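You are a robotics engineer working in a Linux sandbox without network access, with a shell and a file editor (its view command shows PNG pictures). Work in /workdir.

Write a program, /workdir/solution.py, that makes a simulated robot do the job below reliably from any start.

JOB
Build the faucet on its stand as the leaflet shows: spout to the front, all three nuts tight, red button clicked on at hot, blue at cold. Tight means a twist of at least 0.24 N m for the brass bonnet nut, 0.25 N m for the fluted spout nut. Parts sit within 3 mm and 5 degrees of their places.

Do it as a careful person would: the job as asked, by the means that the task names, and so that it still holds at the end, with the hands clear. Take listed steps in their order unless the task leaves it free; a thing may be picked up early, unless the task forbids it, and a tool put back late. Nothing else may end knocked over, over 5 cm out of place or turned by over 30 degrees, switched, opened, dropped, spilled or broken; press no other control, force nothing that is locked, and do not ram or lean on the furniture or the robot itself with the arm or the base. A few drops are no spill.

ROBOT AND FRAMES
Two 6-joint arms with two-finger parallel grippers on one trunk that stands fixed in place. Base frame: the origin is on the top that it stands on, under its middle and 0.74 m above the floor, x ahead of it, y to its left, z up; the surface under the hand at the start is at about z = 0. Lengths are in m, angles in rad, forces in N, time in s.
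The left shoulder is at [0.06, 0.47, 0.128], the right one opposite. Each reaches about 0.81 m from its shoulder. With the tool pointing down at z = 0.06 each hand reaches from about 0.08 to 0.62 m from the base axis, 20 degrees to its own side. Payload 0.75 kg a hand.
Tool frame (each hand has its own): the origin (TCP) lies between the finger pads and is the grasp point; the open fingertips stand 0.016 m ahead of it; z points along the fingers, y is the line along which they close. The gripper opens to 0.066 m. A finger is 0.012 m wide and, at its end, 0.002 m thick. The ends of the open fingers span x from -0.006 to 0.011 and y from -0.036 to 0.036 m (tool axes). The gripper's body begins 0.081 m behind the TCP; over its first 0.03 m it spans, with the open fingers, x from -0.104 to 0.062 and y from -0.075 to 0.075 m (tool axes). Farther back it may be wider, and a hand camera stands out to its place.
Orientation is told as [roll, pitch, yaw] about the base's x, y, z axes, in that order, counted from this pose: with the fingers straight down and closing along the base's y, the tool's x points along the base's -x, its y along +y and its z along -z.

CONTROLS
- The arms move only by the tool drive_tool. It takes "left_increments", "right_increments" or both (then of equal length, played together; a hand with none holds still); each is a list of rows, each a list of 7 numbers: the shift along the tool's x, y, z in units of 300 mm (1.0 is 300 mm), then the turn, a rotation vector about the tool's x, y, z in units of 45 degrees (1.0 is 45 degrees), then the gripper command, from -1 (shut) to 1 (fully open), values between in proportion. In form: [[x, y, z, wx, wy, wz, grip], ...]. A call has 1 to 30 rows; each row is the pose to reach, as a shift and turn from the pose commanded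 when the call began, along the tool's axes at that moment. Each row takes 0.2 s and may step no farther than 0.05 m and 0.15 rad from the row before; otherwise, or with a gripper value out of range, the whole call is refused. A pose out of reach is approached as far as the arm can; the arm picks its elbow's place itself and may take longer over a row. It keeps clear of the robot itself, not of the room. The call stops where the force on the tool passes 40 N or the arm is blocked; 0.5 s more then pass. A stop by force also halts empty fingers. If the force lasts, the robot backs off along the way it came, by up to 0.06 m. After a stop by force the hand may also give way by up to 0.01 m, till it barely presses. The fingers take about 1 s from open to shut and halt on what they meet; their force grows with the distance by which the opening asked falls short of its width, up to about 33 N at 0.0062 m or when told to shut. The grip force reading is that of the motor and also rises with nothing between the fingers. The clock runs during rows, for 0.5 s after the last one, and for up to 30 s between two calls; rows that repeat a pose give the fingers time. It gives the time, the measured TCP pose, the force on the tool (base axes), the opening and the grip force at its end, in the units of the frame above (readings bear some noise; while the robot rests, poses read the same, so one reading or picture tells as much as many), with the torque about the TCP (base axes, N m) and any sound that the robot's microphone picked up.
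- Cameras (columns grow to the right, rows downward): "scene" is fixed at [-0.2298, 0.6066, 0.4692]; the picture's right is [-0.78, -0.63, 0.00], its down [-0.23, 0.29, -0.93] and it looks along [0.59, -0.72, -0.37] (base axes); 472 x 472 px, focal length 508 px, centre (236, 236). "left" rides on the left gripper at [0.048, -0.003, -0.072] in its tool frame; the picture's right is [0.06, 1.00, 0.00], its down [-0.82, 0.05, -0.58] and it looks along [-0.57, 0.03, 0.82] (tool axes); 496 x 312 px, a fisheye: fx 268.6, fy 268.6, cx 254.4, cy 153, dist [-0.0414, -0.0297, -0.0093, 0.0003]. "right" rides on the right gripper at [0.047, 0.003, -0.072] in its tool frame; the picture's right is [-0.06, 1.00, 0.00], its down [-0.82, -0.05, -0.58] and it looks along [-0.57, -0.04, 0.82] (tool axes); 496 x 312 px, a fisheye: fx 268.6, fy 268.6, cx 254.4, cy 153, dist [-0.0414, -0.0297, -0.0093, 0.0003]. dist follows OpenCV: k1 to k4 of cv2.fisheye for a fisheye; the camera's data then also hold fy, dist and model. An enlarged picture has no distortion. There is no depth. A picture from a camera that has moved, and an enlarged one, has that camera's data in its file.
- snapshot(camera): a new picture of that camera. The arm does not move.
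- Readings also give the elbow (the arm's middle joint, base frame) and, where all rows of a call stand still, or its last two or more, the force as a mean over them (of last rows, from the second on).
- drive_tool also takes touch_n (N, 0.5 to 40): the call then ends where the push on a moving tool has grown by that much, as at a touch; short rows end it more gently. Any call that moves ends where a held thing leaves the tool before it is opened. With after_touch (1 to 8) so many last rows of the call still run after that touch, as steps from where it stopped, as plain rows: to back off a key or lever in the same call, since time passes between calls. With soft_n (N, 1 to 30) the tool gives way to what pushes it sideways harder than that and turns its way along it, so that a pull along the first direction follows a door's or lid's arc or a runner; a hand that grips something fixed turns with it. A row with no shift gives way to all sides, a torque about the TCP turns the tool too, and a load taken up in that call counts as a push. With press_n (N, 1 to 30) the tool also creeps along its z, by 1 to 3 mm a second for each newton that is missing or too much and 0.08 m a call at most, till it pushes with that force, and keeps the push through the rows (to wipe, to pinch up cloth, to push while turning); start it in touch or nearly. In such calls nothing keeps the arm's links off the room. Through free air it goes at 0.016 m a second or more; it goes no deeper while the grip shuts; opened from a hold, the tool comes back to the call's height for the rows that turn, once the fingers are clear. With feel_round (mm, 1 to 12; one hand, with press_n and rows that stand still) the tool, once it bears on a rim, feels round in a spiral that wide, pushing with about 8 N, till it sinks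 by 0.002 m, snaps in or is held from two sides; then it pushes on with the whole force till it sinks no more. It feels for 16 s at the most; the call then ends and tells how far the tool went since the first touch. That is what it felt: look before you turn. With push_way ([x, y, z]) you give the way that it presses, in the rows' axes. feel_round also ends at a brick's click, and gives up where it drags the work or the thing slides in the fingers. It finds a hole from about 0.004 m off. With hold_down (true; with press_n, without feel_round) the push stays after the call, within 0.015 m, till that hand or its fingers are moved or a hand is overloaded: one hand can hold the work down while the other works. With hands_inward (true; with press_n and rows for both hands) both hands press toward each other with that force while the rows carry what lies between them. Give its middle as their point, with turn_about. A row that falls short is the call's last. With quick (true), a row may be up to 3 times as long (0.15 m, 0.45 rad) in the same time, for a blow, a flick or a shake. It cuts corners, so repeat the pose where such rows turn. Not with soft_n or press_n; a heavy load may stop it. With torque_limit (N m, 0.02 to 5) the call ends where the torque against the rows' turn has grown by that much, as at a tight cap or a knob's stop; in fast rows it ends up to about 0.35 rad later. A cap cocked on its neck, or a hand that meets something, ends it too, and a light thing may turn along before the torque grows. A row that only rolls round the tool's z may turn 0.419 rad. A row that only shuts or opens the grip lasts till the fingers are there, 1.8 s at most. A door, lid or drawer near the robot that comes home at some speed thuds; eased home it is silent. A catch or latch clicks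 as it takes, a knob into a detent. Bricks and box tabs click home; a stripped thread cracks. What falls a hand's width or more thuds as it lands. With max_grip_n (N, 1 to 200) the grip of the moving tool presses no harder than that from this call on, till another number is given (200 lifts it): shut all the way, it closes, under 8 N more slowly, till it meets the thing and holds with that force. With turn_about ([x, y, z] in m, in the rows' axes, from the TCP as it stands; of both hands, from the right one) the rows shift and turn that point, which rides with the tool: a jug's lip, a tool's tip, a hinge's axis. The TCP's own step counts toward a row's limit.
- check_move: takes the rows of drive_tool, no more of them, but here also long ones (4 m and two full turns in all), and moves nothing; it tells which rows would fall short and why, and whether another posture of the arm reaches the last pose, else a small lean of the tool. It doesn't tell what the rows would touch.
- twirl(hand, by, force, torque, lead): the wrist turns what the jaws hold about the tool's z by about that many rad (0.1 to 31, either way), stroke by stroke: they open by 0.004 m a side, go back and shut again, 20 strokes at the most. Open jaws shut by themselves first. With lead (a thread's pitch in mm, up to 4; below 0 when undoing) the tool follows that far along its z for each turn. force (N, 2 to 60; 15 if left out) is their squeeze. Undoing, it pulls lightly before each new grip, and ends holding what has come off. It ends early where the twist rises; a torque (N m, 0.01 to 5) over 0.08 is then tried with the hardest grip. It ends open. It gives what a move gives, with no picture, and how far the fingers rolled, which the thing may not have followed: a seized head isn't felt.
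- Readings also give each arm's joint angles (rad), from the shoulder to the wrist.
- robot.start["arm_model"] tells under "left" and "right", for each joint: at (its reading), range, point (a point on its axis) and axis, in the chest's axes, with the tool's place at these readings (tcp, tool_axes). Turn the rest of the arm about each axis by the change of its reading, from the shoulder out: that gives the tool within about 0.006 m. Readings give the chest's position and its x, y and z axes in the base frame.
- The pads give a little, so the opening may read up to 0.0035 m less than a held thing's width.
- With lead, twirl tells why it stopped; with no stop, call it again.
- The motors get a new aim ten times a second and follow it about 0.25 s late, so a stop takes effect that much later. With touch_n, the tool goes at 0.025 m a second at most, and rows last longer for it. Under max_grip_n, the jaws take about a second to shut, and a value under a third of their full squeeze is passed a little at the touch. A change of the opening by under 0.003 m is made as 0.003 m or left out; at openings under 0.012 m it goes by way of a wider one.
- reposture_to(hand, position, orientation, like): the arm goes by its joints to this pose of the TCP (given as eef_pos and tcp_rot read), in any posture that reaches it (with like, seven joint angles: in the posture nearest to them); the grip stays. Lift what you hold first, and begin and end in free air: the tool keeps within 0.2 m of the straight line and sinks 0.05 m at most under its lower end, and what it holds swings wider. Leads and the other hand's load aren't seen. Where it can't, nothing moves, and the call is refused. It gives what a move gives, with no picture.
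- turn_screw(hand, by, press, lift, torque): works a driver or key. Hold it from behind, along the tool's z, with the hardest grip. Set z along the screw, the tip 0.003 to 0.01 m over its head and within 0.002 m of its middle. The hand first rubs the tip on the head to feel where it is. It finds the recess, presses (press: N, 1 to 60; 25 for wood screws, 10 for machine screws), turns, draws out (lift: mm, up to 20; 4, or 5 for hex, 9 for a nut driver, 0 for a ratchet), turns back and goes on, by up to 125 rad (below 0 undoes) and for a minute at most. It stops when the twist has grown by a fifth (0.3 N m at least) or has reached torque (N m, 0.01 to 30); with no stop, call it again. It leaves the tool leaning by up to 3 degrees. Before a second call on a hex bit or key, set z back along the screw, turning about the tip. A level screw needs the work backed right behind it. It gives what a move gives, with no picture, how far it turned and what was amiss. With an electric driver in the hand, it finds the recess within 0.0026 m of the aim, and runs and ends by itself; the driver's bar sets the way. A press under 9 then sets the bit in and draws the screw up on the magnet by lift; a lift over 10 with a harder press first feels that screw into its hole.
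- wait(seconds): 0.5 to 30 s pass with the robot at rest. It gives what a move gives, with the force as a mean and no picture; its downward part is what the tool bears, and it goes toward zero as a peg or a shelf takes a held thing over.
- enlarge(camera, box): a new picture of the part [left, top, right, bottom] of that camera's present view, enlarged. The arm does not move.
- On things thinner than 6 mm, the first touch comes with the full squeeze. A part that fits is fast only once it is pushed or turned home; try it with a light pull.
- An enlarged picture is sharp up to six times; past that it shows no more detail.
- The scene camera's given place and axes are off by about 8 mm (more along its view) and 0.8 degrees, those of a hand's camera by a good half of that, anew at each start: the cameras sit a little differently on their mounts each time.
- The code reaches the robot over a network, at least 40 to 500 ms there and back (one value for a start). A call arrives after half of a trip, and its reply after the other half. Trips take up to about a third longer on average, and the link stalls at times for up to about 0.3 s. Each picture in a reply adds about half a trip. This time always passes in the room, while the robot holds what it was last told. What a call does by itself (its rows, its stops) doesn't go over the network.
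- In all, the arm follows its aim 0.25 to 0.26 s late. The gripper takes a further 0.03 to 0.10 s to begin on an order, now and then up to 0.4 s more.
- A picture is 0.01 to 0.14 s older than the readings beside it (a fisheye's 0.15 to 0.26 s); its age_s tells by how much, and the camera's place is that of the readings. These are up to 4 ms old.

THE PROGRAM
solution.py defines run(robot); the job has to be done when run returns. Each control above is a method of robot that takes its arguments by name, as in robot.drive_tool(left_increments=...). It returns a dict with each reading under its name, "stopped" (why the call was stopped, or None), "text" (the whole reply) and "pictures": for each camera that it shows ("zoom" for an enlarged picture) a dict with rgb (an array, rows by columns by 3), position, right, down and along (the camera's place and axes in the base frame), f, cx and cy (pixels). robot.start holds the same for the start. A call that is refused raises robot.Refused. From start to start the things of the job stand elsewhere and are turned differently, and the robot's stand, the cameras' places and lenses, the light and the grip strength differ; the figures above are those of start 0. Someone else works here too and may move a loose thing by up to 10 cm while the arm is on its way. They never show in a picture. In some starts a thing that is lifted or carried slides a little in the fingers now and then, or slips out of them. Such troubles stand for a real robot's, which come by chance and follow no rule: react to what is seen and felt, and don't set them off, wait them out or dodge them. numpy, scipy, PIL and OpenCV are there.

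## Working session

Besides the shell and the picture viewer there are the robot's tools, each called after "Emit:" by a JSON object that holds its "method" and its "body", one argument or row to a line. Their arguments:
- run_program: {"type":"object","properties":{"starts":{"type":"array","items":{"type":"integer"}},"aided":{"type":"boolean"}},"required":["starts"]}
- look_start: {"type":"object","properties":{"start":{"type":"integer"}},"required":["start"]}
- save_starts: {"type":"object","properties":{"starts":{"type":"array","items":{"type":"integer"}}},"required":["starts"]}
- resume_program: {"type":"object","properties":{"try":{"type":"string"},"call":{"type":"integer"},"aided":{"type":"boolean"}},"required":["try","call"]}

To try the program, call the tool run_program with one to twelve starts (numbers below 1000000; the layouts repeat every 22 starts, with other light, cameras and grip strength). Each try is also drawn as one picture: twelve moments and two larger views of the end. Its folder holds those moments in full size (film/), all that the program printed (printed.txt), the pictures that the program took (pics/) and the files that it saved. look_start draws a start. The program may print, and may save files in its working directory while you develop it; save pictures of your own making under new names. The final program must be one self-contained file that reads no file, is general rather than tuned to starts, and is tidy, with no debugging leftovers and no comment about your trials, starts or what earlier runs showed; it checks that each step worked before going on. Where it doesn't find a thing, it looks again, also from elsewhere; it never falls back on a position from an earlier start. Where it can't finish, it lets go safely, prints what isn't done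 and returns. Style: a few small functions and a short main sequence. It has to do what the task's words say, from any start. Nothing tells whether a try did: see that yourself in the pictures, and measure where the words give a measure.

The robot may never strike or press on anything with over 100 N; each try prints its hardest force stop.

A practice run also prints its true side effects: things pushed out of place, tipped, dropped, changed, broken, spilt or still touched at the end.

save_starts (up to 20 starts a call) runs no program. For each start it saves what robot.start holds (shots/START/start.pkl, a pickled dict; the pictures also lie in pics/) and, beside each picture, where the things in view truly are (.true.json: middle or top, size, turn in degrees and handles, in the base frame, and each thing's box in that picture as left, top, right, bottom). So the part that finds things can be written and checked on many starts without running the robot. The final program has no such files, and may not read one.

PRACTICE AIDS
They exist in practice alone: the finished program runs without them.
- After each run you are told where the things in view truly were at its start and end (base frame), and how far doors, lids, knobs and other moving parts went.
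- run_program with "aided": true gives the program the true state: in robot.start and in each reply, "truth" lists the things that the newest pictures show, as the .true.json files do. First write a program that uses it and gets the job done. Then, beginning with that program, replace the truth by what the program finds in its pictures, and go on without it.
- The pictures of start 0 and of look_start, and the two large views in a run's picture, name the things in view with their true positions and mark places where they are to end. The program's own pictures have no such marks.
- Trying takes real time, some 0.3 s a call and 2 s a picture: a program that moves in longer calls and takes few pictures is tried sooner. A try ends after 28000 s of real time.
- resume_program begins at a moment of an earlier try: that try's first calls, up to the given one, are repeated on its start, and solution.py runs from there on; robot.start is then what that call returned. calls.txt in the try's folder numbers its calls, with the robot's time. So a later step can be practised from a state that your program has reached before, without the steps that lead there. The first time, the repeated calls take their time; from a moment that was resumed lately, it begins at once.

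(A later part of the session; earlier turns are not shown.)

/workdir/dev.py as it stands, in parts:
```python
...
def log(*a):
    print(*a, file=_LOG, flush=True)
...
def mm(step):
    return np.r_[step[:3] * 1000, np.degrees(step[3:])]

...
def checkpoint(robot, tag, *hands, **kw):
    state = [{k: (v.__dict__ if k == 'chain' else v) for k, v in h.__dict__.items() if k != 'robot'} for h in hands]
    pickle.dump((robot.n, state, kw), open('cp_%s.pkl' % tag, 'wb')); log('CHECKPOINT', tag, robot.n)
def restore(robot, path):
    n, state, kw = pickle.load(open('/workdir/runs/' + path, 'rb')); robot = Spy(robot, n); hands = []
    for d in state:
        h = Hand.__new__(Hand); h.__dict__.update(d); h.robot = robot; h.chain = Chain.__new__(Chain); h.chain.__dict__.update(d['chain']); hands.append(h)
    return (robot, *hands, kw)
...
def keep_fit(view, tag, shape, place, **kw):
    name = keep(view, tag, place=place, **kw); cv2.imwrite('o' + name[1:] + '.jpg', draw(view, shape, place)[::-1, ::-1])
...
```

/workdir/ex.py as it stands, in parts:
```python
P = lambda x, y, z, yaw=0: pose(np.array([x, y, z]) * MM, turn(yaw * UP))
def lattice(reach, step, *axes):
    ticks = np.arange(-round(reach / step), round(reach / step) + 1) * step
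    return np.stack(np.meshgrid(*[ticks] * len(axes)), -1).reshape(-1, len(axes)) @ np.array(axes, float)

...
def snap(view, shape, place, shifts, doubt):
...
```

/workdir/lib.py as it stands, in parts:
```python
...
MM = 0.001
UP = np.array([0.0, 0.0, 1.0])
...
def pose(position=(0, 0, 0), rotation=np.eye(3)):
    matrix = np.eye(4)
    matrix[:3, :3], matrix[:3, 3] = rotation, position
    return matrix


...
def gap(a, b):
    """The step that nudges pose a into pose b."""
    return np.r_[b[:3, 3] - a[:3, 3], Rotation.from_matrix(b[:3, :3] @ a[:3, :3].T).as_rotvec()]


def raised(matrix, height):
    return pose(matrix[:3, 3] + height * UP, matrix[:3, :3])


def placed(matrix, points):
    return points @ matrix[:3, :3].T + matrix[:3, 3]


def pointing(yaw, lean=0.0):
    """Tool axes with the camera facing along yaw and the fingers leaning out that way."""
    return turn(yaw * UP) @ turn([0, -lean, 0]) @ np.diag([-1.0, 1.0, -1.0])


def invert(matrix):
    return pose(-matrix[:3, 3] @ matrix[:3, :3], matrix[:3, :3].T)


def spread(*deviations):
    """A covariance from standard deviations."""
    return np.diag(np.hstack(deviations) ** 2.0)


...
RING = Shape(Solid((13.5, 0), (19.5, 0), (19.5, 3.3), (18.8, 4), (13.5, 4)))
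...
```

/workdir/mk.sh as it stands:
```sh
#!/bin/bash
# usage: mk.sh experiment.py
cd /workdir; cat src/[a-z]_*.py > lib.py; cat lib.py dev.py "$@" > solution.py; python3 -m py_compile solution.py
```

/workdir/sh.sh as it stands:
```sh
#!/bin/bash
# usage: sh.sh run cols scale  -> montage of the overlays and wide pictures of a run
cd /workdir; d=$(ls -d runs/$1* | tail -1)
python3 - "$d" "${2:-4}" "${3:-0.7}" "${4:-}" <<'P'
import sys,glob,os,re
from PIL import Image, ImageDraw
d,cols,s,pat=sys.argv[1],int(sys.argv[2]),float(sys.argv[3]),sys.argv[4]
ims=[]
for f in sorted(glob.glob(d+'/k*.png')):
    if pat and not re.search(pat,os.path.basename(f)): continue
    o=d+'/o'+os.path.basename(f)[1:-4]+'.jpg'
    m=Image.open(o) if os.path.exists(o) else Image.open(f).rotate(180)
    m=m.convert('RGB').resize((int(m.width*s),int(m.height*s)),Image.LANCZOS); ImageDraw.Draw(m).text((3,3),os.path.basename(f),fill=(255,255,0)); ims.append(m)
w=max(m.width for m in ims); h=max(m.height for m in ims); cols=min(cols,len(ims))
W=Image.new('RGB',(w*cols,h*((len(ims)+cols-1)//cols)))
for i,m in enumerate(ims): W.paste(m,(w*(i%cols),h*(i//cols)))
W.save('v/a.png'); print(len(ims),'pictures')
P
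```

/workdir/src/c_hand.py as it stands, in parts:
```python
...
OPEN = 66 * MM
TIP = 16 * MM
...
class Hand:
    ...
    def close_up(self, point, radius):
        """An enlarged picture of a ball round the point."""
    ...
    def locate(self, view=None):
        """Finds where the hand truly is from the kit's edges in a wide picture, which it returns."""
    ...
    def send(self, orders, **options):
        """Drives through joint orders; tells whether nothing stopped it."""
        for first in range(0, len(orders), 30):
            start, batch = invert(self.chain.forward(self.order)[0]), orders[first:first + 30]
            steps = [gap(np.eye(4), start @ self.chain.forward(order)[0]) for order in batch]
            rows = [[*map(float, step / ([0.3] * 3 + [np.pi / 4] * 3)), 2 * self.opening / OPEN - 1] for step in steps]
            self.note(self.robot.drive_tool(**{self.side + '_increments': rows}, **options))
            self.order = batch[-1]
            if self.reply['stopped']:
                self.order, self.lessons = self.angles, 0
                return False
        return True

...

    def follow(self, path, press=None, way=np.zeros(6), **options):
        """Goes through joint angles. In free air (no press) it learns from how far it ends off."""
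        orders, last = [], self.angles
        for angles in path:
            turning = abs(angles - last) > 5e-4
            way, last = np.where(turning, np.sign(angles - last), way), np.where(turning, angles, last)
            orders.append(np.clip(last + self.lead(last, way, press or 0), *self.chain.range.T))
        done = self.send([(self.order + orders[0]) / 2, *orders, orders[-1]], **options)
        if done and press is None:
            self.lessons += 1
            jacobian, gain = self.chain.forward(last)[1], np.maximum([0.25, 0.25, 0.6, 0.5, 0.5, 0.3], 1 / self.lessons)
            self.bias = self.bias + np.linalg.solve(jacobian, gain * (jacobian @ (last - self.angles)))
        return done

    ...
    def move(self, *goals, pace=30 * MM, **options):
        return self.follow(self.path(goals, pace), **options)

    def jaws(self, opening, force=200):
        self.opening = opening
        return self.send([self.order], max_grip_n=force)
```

Emit:
{"method": "resume_program", "body": {
  "try": "023_start0",
  "call": 499,
  "aided": true
}}

```text
start 0: the program ran to its end; ended at 839 s after 109 calls; force stops 1, the hardest at 41 N; side effects: none; picture: runs/026_start0/film.png
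truly, at the start (base frame, m): chrome deck plate middle [0.409, -0.08, 0.019], turned -90.0 degrees; valve cartridge middle [0.246, 0.115, 0.047], turned -90.0 degrees; fiber gasket middle [0.246, 0.172, 0.022], turned -90.0 degrees; chrome dome middle [0.316, 0.128, 0.031], turned -90.0 degrees; cross handle middle [0.329, 0.218, 0.022], turned -90.0 degrees; spout seal ring middle [0.44, -0.325, 0.022], turned -90.0 degrees; valve cartridge middle [0.246, -0.275, 0.047], turned -90.0 degrees; fiber gasket middle [0.246, -0.332, 0.022], turned -90.0 degrees; chrome dome middle [0.316, -0.288, 0.031], turned -90.0 degrees; cross handle middle [0.329, -0.378, 0.022], turned -90.0 degrees; spout seal ring middle [0.44, -0.395, 0.022], turned -90.0 degrees; swing spout middle [0.439, 0.169, 0.045], turned -180.0 degrees; spray diverter middle [0.384, -0.33, 0.03], turned -90.0 degrees; brass bonnet nut middle [0.252, 0.246, 0.023], turned -22.0 degrees; red index button middle [0.382, 0.185, 0.019], turned -90.0 degrees; brass bonnet nut middle [0.252, -0.395, 0.023], turned -90.0 degrees
truly, at the end (base frame, m): chrome deck plate middle [0.287, -0.079, 0.049], turned -90.0 degrees; valve cartridge middle [0.246, 0.115, 0.047], turned -90.0 degrees; fiber gasket middle [0.246, 0.172, 0.022], turned -90.0 degrees; chrome dome middle [0.316, 0.128, 0.031], turned -90.0 degrees; cross handle middle [0.329, 0.218, 0.022], turned -90.0 degrees; spout seal ring middle [0.288, -0.079, 0.058], turned -40.0 degrees; valve cartridge middle [0.287, -0.181, 0.087], turned -46.0 degrees; chrome dome middle [0.315, -0.288, 0.031], turned -90.0 degrees; cross handle middle [0.327, -0.378, 0.022], turned -90.0 degrees; spout seal ring middle [0.431, -0.378, 0.023], turned -97.0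 degrees; swing spout middle [0.211, -0.08, 0.092], turned -90.0 degrees; spray diverter middle [0.287, -0.08, 0.11], turned -62.0 degrees; brass bonnet nut middle [0.252, 0.246, 0.023], turned -22.0 degrees; red index button middle [0.382, 0.185, 0.019], turned -90.0 degrees; brass bonnet nut middle [0.287, -0.182, 0.074], turned 8.0 degrees; blue index button middle [0.382, 0.12, 0.019], turned -90.0 degrees
```

```bash
cd /workdir && ./lg 026 170; ./sh.sh 026 8 0.37
```

```text
/workdir/runs/026_start0
TRIAL 0 3 [150.78 -314.71 20.02] 0.300561797752809 ('ring', array([149., -315., 22.]), 'z', [0.02, 0.024], 'yaw', -90.0, 'tilt', 0)
 miss [0.82 -0.29 -0.24 -0.09 -0.38 -0.13]
 shut 0.0386 3.5
 up [0.09 -0.37 4.7 ] 0.0386 3.6
 up [-0.11 0.08 9.86] 0.0357 6.7
 up [0.36 -0.52 15.06] 0.0363 19.9
 #510 drive_tool: stopped in row 2 (right hand): the held thing left the tool; the commanded pose is now the measured one
 guess [1.91 -1.76 3.37 -0.37 -0.61 -0.15] F [0.3 1. -0.4]
 up [0.68 -0.27 16.84] 0.0214 0.0
('ring', array([148., -315., 22.]), 'z', [0.02, 0.024], 'yaw', -84.0, 'tilt', 0)
TRIAL 0 5 [149.43 -314.26 20.05] 0.24507042253521127 ('ring', array([148., -315., 22.]), 'z', [0.02, 0.024], 'yaw', -84.0, 'tilt', 0)
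 miss [0.44 0.23 0.41 -0.08 0.09 0.05]
 shut 0.0384 4.4
 up [0.89 0.03 7.97] 0.037 9.3
 up [-0.11 -0.2 11.85] 0.0375 7.9
 #522 drive_tool: stopped in row 4 (right hand): the held thing left the tool; the commanded pose is now the measured one
 guess [1.9 -0.52 5.81 -0.25 -0.84 0.04] F [1. -0.9 0.3]
 up [0.65 -1.64 17.4 ] 0.0239 0.1
('ring', array([141., -311., 24.]), 'z', [0.008, 0.041], 'yaw', -66.0, 'tilt', 33)
TRIAL 38 200 [146.26 -310.14 20. ] 0.14124293785310735 ('ring', array([139., -311., 24.]), 'z', [0.008, 0.04], 'yaw', -62.0, 'tilt', 32)
 miss [0.51 -0.11 0.3 0.05 -0.06 -0.14]
 shut 0.0384 2.0
 up [0.3 0.07 5.18] 0.038 0.0
 up [0.6 0.11 10.07] 0.038 0.1
 up [0.99 0.14 15.53] 0.038 0.0
 up [0.19 0.29 19.64] 0.038 0.0
('ring', array([143., -314., 24.]), 'z', [0.008, 0.04], 'yaw', -54.0, 'tilt', 32)
 back [1.21 0.81 3.43] 0.0384
TRIAL 0 2 [150.06 -312.17 19.99] 0.15211267605633802 ('ring', array([143., -313., 24.]), 'z', [0.009, 0.04], 'yaw', -50.0, 'tilt', 32)
 miss [-0.53 -0.74 0.51 -0.05 -0.04 0.15]
 shut 0.0386 4.7
 up [-0.31 -0.14 2.07] 0.0386 4.1
 up [-0.52 -0.24 7.93] 0.038 1.4
 up [0.68 -0.63 17.06] 0.023 0.2
 up [1.17 -0.36 20.98] 0.0071 3.9
('ring', array([142., -301., 26.]), 'z', [0.011, 0.04], 'yaw', -61.0, 'tilt', 32)
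 #553 drive_tool: stopped in row 8 (right hand): the force on the tool passed its limit at 41 N (the readings are from after the stop); the commanded pose is now the meas
 guess [0.71 -1.01 0.35 -0.46 -0.22 -0.1 ] F [0. 0.2 4.4]
 back [3.37 1.97 15.28] 0.0074
TRIAL 37 200 [151.23 -314.92 19.99] 0.10704225352112676 ('ring', array([145., -298., 23.]), 'z', [0.01, 0.036], 'yaw', -66.0, 'tilt', 30)
 miss [-0.65 0.28 -0.33 -0.05 0.06 0.14]
 shut 0.0368 0.1
 up [1.19 0.15 4.93] 0.0368 0.0
 up [0.78 0.24 9.25] 0.0368 0.1
 up [0.16 0.32 14.96] 0.0368 0.0
 up [0.75 -0.76 20.34] 0.0368 0.0
('ring', array([142., -300., 23.]), 'z', [0.01, 0.036], 'yaw', -77.0, 'tilt', 30)
 back [0.29 0.09 1.86] 0.0368
TRIAL 0 8 [151.41 -315.95 20. ] 0.11797752808988764 ('ring', array([136., -293., 22.]), 'z', [0.01, 0.035], 'yaw', -83.0, 'tilt', 26)
 miss [0. -0.02 0.33 0.03 -0.03 0.04]
 shut 0.0315 8.8
 up [-0.21 -0.07 1.64] 0.0317 9.4
 up [-0.62 -0.34 3.18] 0.0317 9.9
 #579 drive_tool: stopped in row 6 (right hand): the held thing left the tool; the commanded pose is now the measured one
 guess [1.63 -0.69 3.44 -0.39 -0.66 -0.15] F [-1.5 0.3 -0.8]
 up [0.27 0.53 15.93] 0.0143 0.1
('ring', array([142., -299., 26.]), 'z', [0.018, 0.035], 'yaw', -90.0, 'tilt', 15)
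TRIAL 0 3 [150.72 -314.74 20. ] 0.11797752808988764 ('ring', array([143., -301., 24.]), 'z', [0.009, 0.038], 'yaw', -92.0, 'tilt', 31)
 miss [-0.64 -0.54 -5.21 -0.18 0.05 -0.27]
 shut 0.0409 1.9
 up [1.97 -2.63 3.27] 0.0255 1.9
 up [0.78 1.52 9.83] 0.009 0.1
 up [0.38 0.97 12.27] 0.0069 17.1
 up [0.27 0.52 17.16] 0.0069 17.3
('ring', array([142., -298., 31.]), 'z', [0.017, 0.044], 'yaw', -94.0, 'tilt', 29)
 back [1.03 -0.14 8.28] 0.0067
TRIAL 0 3 [150.99 -315.03 20. ] 0.10393258426966293 ('ring', array([143., -298., 23.]), 'z', [0.009, 0.037], 'yaw', -96.0, 'tilt', 29)
 miss [0.3 -1.35 0.58 -0.32 -0.05 -0.12]
 shut 0.0317 4.9
 up [-0.41 -0.26 1.44] 0.0317 4.8
 up [-1.13 -0.45 5.67] 0.0317 4.6
 #606 drive_tool: stopped in row 3 (right hand): the held thing left the tool; the commanded pose is now the measured one
 guess [2.29 1.18 5.76 -0.3 -0.98 0.11] F [0.9 -1.4 0.2]
 up [-0.31 -0.09 10.93] 0.023 5.7
('ring', array([142., -298., 23.]), 'z', [0.009, 0.038], 'yaw', -97.0, 'tilt', 29)
8 pictures
```

View /workdir/v/a.png

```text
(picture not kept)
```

```bash
cd /workdir && python3 - <<'E'
s=open('src/c_hand.py').read()
a=s.index("    def guess_order"); b=s.index("    def follow(")
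s=s[:a]+s[b:]
s=s.replace("                self.guess_order()\n","                self.order, self.lessons = self.angles, 0\n")
open('src/c_hand.py','w').write(s)
E
cat > e5.py <<'E'

def run(robot):
    robot, L, R, k = restore(robot, '023_start0/cp_spout.pkl')
    h = R; h.bias *= 0; h.lessons = 0
    rot = pointing(0.5); place = P(151, -315, 20)
    grasp = lambda p: pose(p[:3, 3] - 5 * MM * UP - rot @ [0.002, 0, TIP], rot)
    h.opening = OPEN
    h.move(raised(h.tool, 0.05), raised(grasp(place), 0.12), raised(grasp(place), 0.06)); h.move(raised(grasp(place), 0.03)); h.locate()
    v = h.close_up(place[:3, 3], 0.03)
    p2, share, score = snap(v, RING, place, lattice(6 * MM, 0.5 * MM, [1, 0, 0], [0, 1, 0]), spread(4 * MM, 4 * MM, 0.03 * MM, 0.002, 0.002, 0.002))
    h.opening = 50 * MM
    h.move(raised(grasp(p2), 0.014), pace=4 * MM); h.move(grasp(p2), pace=4 * MM); log('  miss', mm(gap(h.tool, grasp(p2))))
    g = invert(h.tool) @ p2
    checkpoint(robot, 'ring_at', L, R, g=g)
    h.jaws(0); h.send([h.order] * 3); t = h.tool
    log('  shut', h.width, h.reply['right_grasp_force'])
    for j in range(4):
        ok = h.move(raised(t, 0.005 * (j + 1)), pace=3 * MM, press=0); log('  up', mm(gap(t, h.tool))[:3], h.width, h.reply['right_grasp_force'])
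    checkpoint(robot, 'ring_up', L, R, g=g)
    for o in (0, 18, 22, 26, 30, 33, 36):
        h.jaws(o * MM)
        for j in range(2):
            h.send([h.order] * 8); log('open', o, h.width, h.reply['right_grasp_force'])
        v = h.close_up(placed(h.tool @ g, 0.002 * UP), 0.03); v.camera = h.seat; keep_fit(v, 'ring%d' % o, RING, g)
E
./mk.sh ex.py e5.py
```

```text
(no output)
```

Emit:
{"method": "resume_program", "body": {
  "try": "023_start0",
  "call": 499,
  "aided": true
}}

```text
start 0: the program ran to its end; ended at 741 s after 40 calls; force stops 0; side effects: none; picture: runs/027_start0/film.png
truly, at the start (base frame, m): chrome deck plate middle [0.409, -0.08, 0.019], turned -90.0 degrees; valve cartridge middle [0.246, 0.115, 0.047], turned -90.0 degrees; fiber gasket middle [0.246, 0.172, 0.022], turned -90.0 degrees; chrome dome middle [0.316, 0.128, 0.031], turned -90.0 degrees; cross handle middle [0.329, 0.218, 0.022], turned -90.0 degrees; spout seal ring middle [0.44, -0.325, 0.022], turned -90.0 degrees; valve cartridge middle [0.246, -0.275, 0.047], turned -90.0 degrees; fiber gasket middle [0.246, -0.332, 0.022], turned -90.0 degrees; chrome dome middle [0.316, -0.288, 0.031], turned -90.0 degrees; cross handle middle [0.329, -0.378, 0.022], turned -90.0 degrees; spout seal ring middle [0.44, -0.395, 0.022], turned -90.0 degrees; swing spout middle [0.439, 0.169, 0.045], turned -180.0 degrees; spray diverter middle [0.384, -0.33, 0.03], turned -90.0 degrees; brass bonnet nut middle [0.252, 0.246, 0.023], turned -22.0 degrees; red index button middle [0.382, 0.185, 0.019], turned -90.0 degrees; brass bonnet nut middle [0.252, -0.395, 0.023], turned -90.0 degrees
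truly, at the end (base frame, m): chrome deck plate middle [0.286, -0.079, 0.049], turned -90.0 degrees; valve cartridge middle [0.245, 0.115, 0.047], turned -90.0 degrees; fiber gasket middle [0.245, 0.172, 0.022], turned -90.0 degrees; chrome dome middle [0.315, 0.128, 0.031], turned -90.0 degrees; cross handle middle [0.329, 0.218, 0.022], turned -90.0 degrees; spout seal ring middle [0.288, -0.079, 0.058], turned -39.0 degrees; valve cartridge middle [0.286, -0.181, 0.087], turned -46.0 degrees; chrome dome middle [0.314, -0.288, 0.031], turned -90.0 degrees; cross handle middle [0.326, -0.378, 0.022], turned -90.0 degrees; spout seal ring middle [0.437, -0.396, 0.022], turned -75.0 degrees; swing spout middle [0.21, -0.079, 0.092], turned -90.0 degrees; spray diverter middle [0.286, -0.08, 0.11], turned -62.0 degrees; brass bonnet nut middle [0.252, 0.246, 0.023], turned -22.0 degrees; red index button middle [0.381, 0.185, 0.019], turned -90.0 degrees; brass bonnet nut middle [0.286, -0.182, 0.074], turned 8.0 degrees; blue index button middle [0.381, 0.12, 0.019], turned -90.0 degrees
```

```bash
cd /workdir && ./lg 027 170; ./sh.sh 027 7 0.43
```

```text
/workdir/runs/027_start0
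 miss [-0.41 -0.62 0.28 -0.04 0.12 -0.12]
CHECKPOINT ring_at 505
 shut 0.0377 33.1
 up [-0.01 0.45 4.4 ] 0.0377 32.3
 up [0.47 -1.31 7.1 ] 0.0315 33.1
 up [-0.34 -1.67 8.04] 0.0315 32.9
 up [-0.75 -1.83 11.59] 0.0228 32.9
CHECKPOINT ring_up 511
open 0 0.0225 33.1
open 0 0.0223 32.5
open 18 0.0223 19.8
open 18 0.0223 19.7
open 22 0.0223 32.4
open 22 0.0223 32.3
open 26 0.0262 0.0
open 26 0.0262 0.2
open 30 0.0301 0.1
open 30 0.0301 0.1
open 33 0.0331 0.1
open 33 0.0331 0.1
open 36 0.0361 0.0
open 36 0.0361 0.0
7 pictures
```

View /workdir/v/a.png

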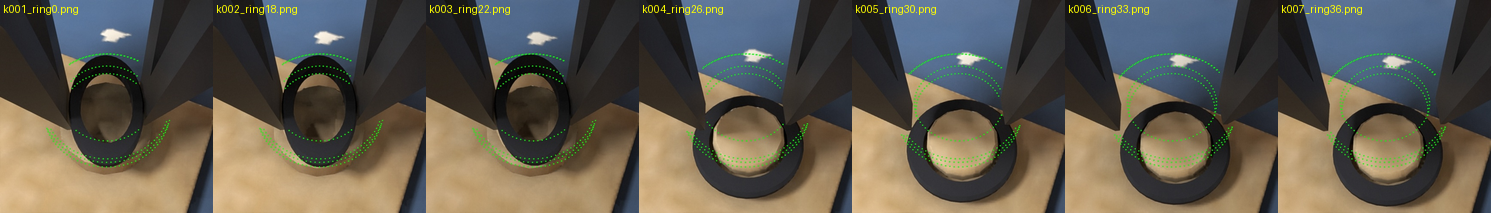

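```bash
cd /workdir; ls; wc -l src/*.py dev.py ex.py e5.py; cat mk.sh; cat src/a_geometry.py
```

```text
D.pkl
__pycache__
ba.py
ba2.py
base.py
dev.py
e1.py
e2.py
e3.py
e4.py
e5.py
e6.py
ex.py
kin.py
km.pkl
km.py
km2.py
lagan.py
lagan2.py
lagan3.py
lagan4.py
lagan5.py
lagan6.py
lg
lib.py
mk.sh
mont.py
ov.py
ovl.py
pics
plot.py
runs
sh.sh
shots
side.py
solution.py
src
st.py
start0
v
  241 src/a_geometry.py
   85 src/b_shapes.py
  219 src/c_hand.py
   54 dev.py
  163 ex.py
   24 e5.py
  786 total
#!/bin/bash
# usage: mk.sh experiment.py
cd /workdir; cat src/[a-z]_*.py > lib.py; cat lib.py dev.py "$@" > solution.py; python3 -m py_compile solution.py
import cv2
import numpy as np
from scipy.ndimage import gaussian_filter1d
from scipy.spatial.transform import Rotation

cv2.setNumThreads(1)
MM = 0.001
UP = np.array([0.0, 0.0, 1.0])


class Trouble(Exception):
    """A step did not work out."""


# ---------------------------------------------------------------- poses

def turn(vector):
    return cv2.Rodrigues(np.asarray(vector, float))[0]


def pose(position=(0, 0, 0), rotation=np.eye(3)):
    matrix = np.eye(4)
    matrix[:3, :3], matrix[:3, 3] = rotation, position
    return matrix


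def nudged(matrix, step):
    """The pose shifted by step[:3] and turned by step[3:] about its own origin."""
    return pose(matrix[:3, 3] + step[:3], turn(step[3:]) @ matrix[:3, :3])


def gap(a, b):
    """The step that nudges pose a into pose b."""
    return np.r_[b[:3, 3] - a[:3, 3], Rotation.from_matrix(b[:3, :3] @ a[:3, :3].T).as_rotvec()]


def raised(matrix, height):
    return pose(matrix[:3, 3] + height * UP, matrix[:3, :3])


def placed(matrix, points):
    return points @ matrix[:3, :3].T + matrix[:3, 3]


def pointing(yaw, lean=0.0):
    """Tool axes with the camera facing along yaw and the fingers leaning out that way."""
    return turn(yaw * UP) @ turn([0, -lean, 0]) @ np.diag([-1.0, 1.0, -1.0])


def invert(matrix):
    return pose(-matrix[:3, 3] @ matrix[:3, :3], matrix[:3, :3].T)


def spread(*deviations):
    """A covariance from standard deviations."""
    return np.diag(np.hstack(deviations) ** 2.0)


def unit(vectors):
    return vectors / (np.linalg.norm(vectors, axis=-1, keepdims=True) + 1e-12)


def slopes(function, size, step=1e-5):
    """Value and Jacobian of a vector function at zero."""
    value = function(np.zeros(size))
    return value, np.stack([(function(e * step) - value) / step for e in np.eye(size)], -1)


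# ---------------------------------------------------------------- pictures

def camera_pose(picture):
    axes = np.array([picture['right'], picture['down'], picture['along']]).T
    return pose(picture['position'], Rotation.from_matrix(axes).as_matrix())


class View:
    """An undistorted picture with its camera's pose in the kit's frame."""

    def __init__(self, picture, camera, fingers=()):
        self.rgb = picture['rgb'].astype(np.float32)
        self.f, self.centre = picture['f'], np.array([picture['cx'], picture['cy']]) - 0.5
        self.camera, self.grains = camera, {}
        self.clear = np.zeros(self.rgb.shape[:2], np.uint8)
        self.clear[3:-3, 3:-3] = 1
        for corners in fingers:
            hull = cv2.convexHull(self.pixels(corners, np.eye(4)).round().astype(np.int32))
            cv2.fillConvexPoly(self.clear, hull, 0)

    @property
    def eye(self):
        return self.camera[:3, 3]

    def pixels(self, points, camera=None):
        camera = self.camera if camera is None else camera
        local = (points - camera[:3, 3]) @ camera[:3, :3]
        return np.clip(self.centre + self.f * local[..., :2] / np.maximum(local[..., 2:], 1e-4), -2e4, 2e4)

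    def colours(self, pixels):
        return cv2.remap(self.rgb, pixels.astype(np.float32), None, cv2.INTER_LINEAR, borderMode=cv2.BORDER_REPLICATE)

    def shows(self, pixels):
        x, y = np.clip(pixels.round().astype(int), 0, np.array(self.clear.shape[::-1]) - 1).T
        return self.clear[y, x].T > 0

    def trace(self, points, along, camera=None):
        """An outline's pixels and its normals there."""
        at = self.pixels(points, camera)
        run = unit(self.pixels(points + 1e-5 * along, camera) - at)
        return at, run[..., ::-1] * [-1, 1]

    def grain(self, blur):
        """How clearly an edge runs through each pixel, as a vector at twice its normal's angle."""
        if blur not in self.grains:
            smooth = cv2.GaussianBlur(self.rgb, None, 0.7)
            dx, dy = (cv2.Sobel(smooth, -1, *order, scale=1 / 8) for order in ((1, 0), (0, 1)))
            grain = np.dstack([(dx * dx - dy * dy).sum(2), 2 * (dx * dy).sum(2)]) * self.clear[..., None]
            grain /= (dx * dx + dy * dy).sum(2, keepdims=True) + 40
            self.grains[blur] = cv2.GaussianBlur(grain, None, blur)
        return self.grains[blur]

    def agreement(self, points, along, shifts, blur):
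        """For each shift of an outline, how well it runs along the picture's edges (up to 1)."""
        _, normal = self.trace(points + shifts.mean(0), along)
        pixels = self.pixels(points + shifts[:, None]).astype(np.float32)
        grain = cv2.remap(self.grain(blur), pixels, None, cv2.INTER_LINEAR)
        return np.einsum('snk,nk->s', grain, np.c_[normal[:, 0] ** 2 - normal[:, 1] ** 2, 2 * normal.prod(1)]) / len(points)

    def edges(self, at, normal, tint, reach):
        """How far along each normal the strongest edge lies, and its strength.

        An outline runs anticlockwise round what it bounds; tint weighs the colours so that this is
        the brighter side, or is zero where any change of colour will do.
        """
        offsets = np.arange(-np.ceil(reach.max()) - 2, np.ceil(reach.max()) + 2.1, 0.5)
        across = at[:, None] + offsets[:, None] * normal[:, None]
        change = -2 * gaussian_filter1d(self.colours(across), 1.6, axis=1, order=1)
        score = np.where(tint.any(1)[:, None], (change * tint[:, None]).sum(2), np.linalg.norm(change, axis=2))
        peaks = (score >= np.roll(score, 1, 1)) & (score > np.roll(score, -1, 1)) & (abs(offsets) <= reach[:, None])
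        merit = np.where(peaks & self.shows(across), score * np.exp(-(offsets / reach[:, None]) ** 2), 0)
        best, rows = np.clip(merit.argmax(1), 1, len(offsets) - 2), np.arange(len(at))
        before, peak, after = (score[rows, best + k] for k in (-1, 0, 1))
        offset = offsets[best] + np.clip(0.25 * (before - after) / np.minimum(before - 2 * peak + after, -1e-6), -0.5, 0.5)
        return offset, np.where(merit[rows, best] > 0, peak, 0)


def fit(view, outline, camera_at, doubt, step=None, farthest=45):
    """Lays an outline onto the view's edges.

    camera_at(step) is the camera's pose in the outline's frame, and doubt the covariance of step.
    Gives the step, the information that the edges hold about it, and the share of them that fit.
    """
    prior, step = np.linalg.inv(doubt), np.zeros(len(doubt)) if step is None else step
    for narrowing in (1, 1, 0.6, 0.35, 0.2, 0.1, 0.05, 0):
        camera = camera_at(step)
        lines = outline(camera[:3, 3])
        seen = view.shows(view.pixels(lines[0], camera))
        if seen.sum() < 15:
            return 0 * step, 0 * doubt, 0.0
        points, along, tint = (column[seen] for column in lines)
        at, normal = view.trace(points, along, camera)
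        _, jacobian = slopes(lambda more: (view.pixels(points, camera_at(step + more)) * normal).sum(1), len(step))
        reach = 2 + np.minimum(3 * np.sqrt(((jacobian @ doubt) * jacobian).sum(1)), farthest) * narrowing
        offset, strength = view.edges(at, normal, tint, reach)
        more = 0 * step
        for _ in range(8):
            trust = 3 * (strength > 7) / (1 + (3 * (jacobian @ more - offset) / reach) ** 2) ** 2
            information = (jacobian.T * trust) @ jacobian
            more = np.linalg.solve(information + prior, (jacobian.T * trust) @ offset - prior @ step)
        step = step + more
    return step, information, np.mean((strength > 7) & (abs(offset) < 0.8))


def segments(corners, spacing):
    """Points and direction along each stretch of a broken line."""
    for a, b in zip(corners, corners[1:]):
        count = int(np.linalg.norm(b - a) / spacing) + 1
        yield a + (np.arange(count)[:, None] + 0.5) / count * (b - a), unit(b - a)


def joined(lines):
    """Points, directions and tints of several lines as one outline."""
    return [np.vstack([np.broadcast_to(line[k], line[0].shape) for line in lines]).astype(float) for k in range(3)]


# ---------------------------------------------------------------- the board and the stand
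# The kit's frame: origin on the bench under the middle of the stand, x to the back, y toward HOT.

BOARD_TOP, STAND_TOP = 12 * MM, 42.5 * MM
BOARD = np.array([-87.4, 177.3, -350, 350]) * MM
STAND = np.array([-55.05, 55.05, -150.1, 150.1]) * MM
STAND_BEVEL = 2.5 * MM
LABELS = ((np.array([-51.7, -33.3, 76.5, 126.8]) * MM, STAND_TOP, (1, -1, 0)),
          (np.array([-51.7, -33.3, -126.8, -76.5]) * MM, STAND_TOP, (-1, 0, 1)),
          (np.array([-87.3, -63.5, -325.5, -205.2]) * MM, BOARD_TOP, (-0.3, 0.3, 1)))


def sides(rectangle, height):
    """Points, direction and outward normal of each side of a level rectangle."""
    x0, x1, y0, y1 = rectangle
    corners = np.c_[[x0, x1, x1, x0, x0], [y0, y0, y1, y1, y0], [height] * 5]
    return [(points, along, np.cross(along, UP)) for points, along in segments(corners, 4 * MM)]


def kit_outline(eye):
    """The edges of board, stand and labels as seen from the eye: points, directions and tints."""
    lines = []
    for points, along, out in sides(BOARD, BOARD_TOP):
        lines.append((points * [1, 1, (eye - points[0]) @ out < 0], along, (1, 0, -1)))
    for points, along, out in sides(STAND, STAND_TOP):
        beyond, above = (eye - points[0]) @ out, eye[2] - STAND_TOP
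        if beyond < 0:
            lines.append((points + STAND_BEVEL * (unit(out * above - UP * beyond) - out - UP), along, (-1, 0, 1)))
    lines += [(points, along, tint) for rectangle, height, tint in LABELS for points, along, _ in sides(rectangle, height)]
    return joined(lines)


def overhead(view, xs, ys, height):
    """The picture laid out on a level plane, and where it shows that plane."""
    pixels = view.pixels(np.stack(np.broadcast_arrays(xs[:, None], ys[None], height), -1))
    return view.colours(pixels), view.shows(pixels)


def find_kit(view):
    """The kit's rough pose in the frame of the view's camera pose, by the look of the stand; or None."""
    cell = 4 * MM
    xs, ys = np.arange(0, 0.7, cell), np.arange(-0.5, 0.5, cell)
    rgb, shown = overhead(view, xs, ys, STAND_TOP)
    chroma = np.dstack([rgb[..., 0] - rgb[..., 2], rgb[..., 0] - rgb[..., 1]]) / (rgb.sum(2, keepdims=True) + 30)
    chroma = (chroma * shown[..., None]).astype(np.float32)
    grid = np.stack(np.meshgrid(*[np.arange(-45, 46) * cell] * 2, indexing='ij'), -1)
    best = (0.45, None)
    for yaw in np.radians(np.arange(-180, 180, 4)):
        x, y = (grid @ turn(yaw * UP)[:2, :2]).transpose(2, 0, 1)
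        pattern = np.zeros((*x.shape, 2), np.float32)
        for (x0, x1, y0, y1), colour in ((BOARD * 2, (-0.15, -0.08)), (BOARD, (0.2, 0.08)), (STAND, (0, 0)),
                                         (LABELS[0][0], (0.3, 0.3)), (LABELS[1][0], (-0.3, -0.1))):
            pattern[(x0 < x) & (x < x1) & (y0 < y) & (y < y1)] = colour
        _, score, _, (column, row) = cv2.minMaxLoc(cv2.matchTemplate(chroma, pattern, cv2.TM_CCOEFF_NORMED))
        if score > best[0]:
            best = (score, pose((xs[row + 45], ys[column + 45], 0), turn(yaw * UP)))
    return best[1]
```

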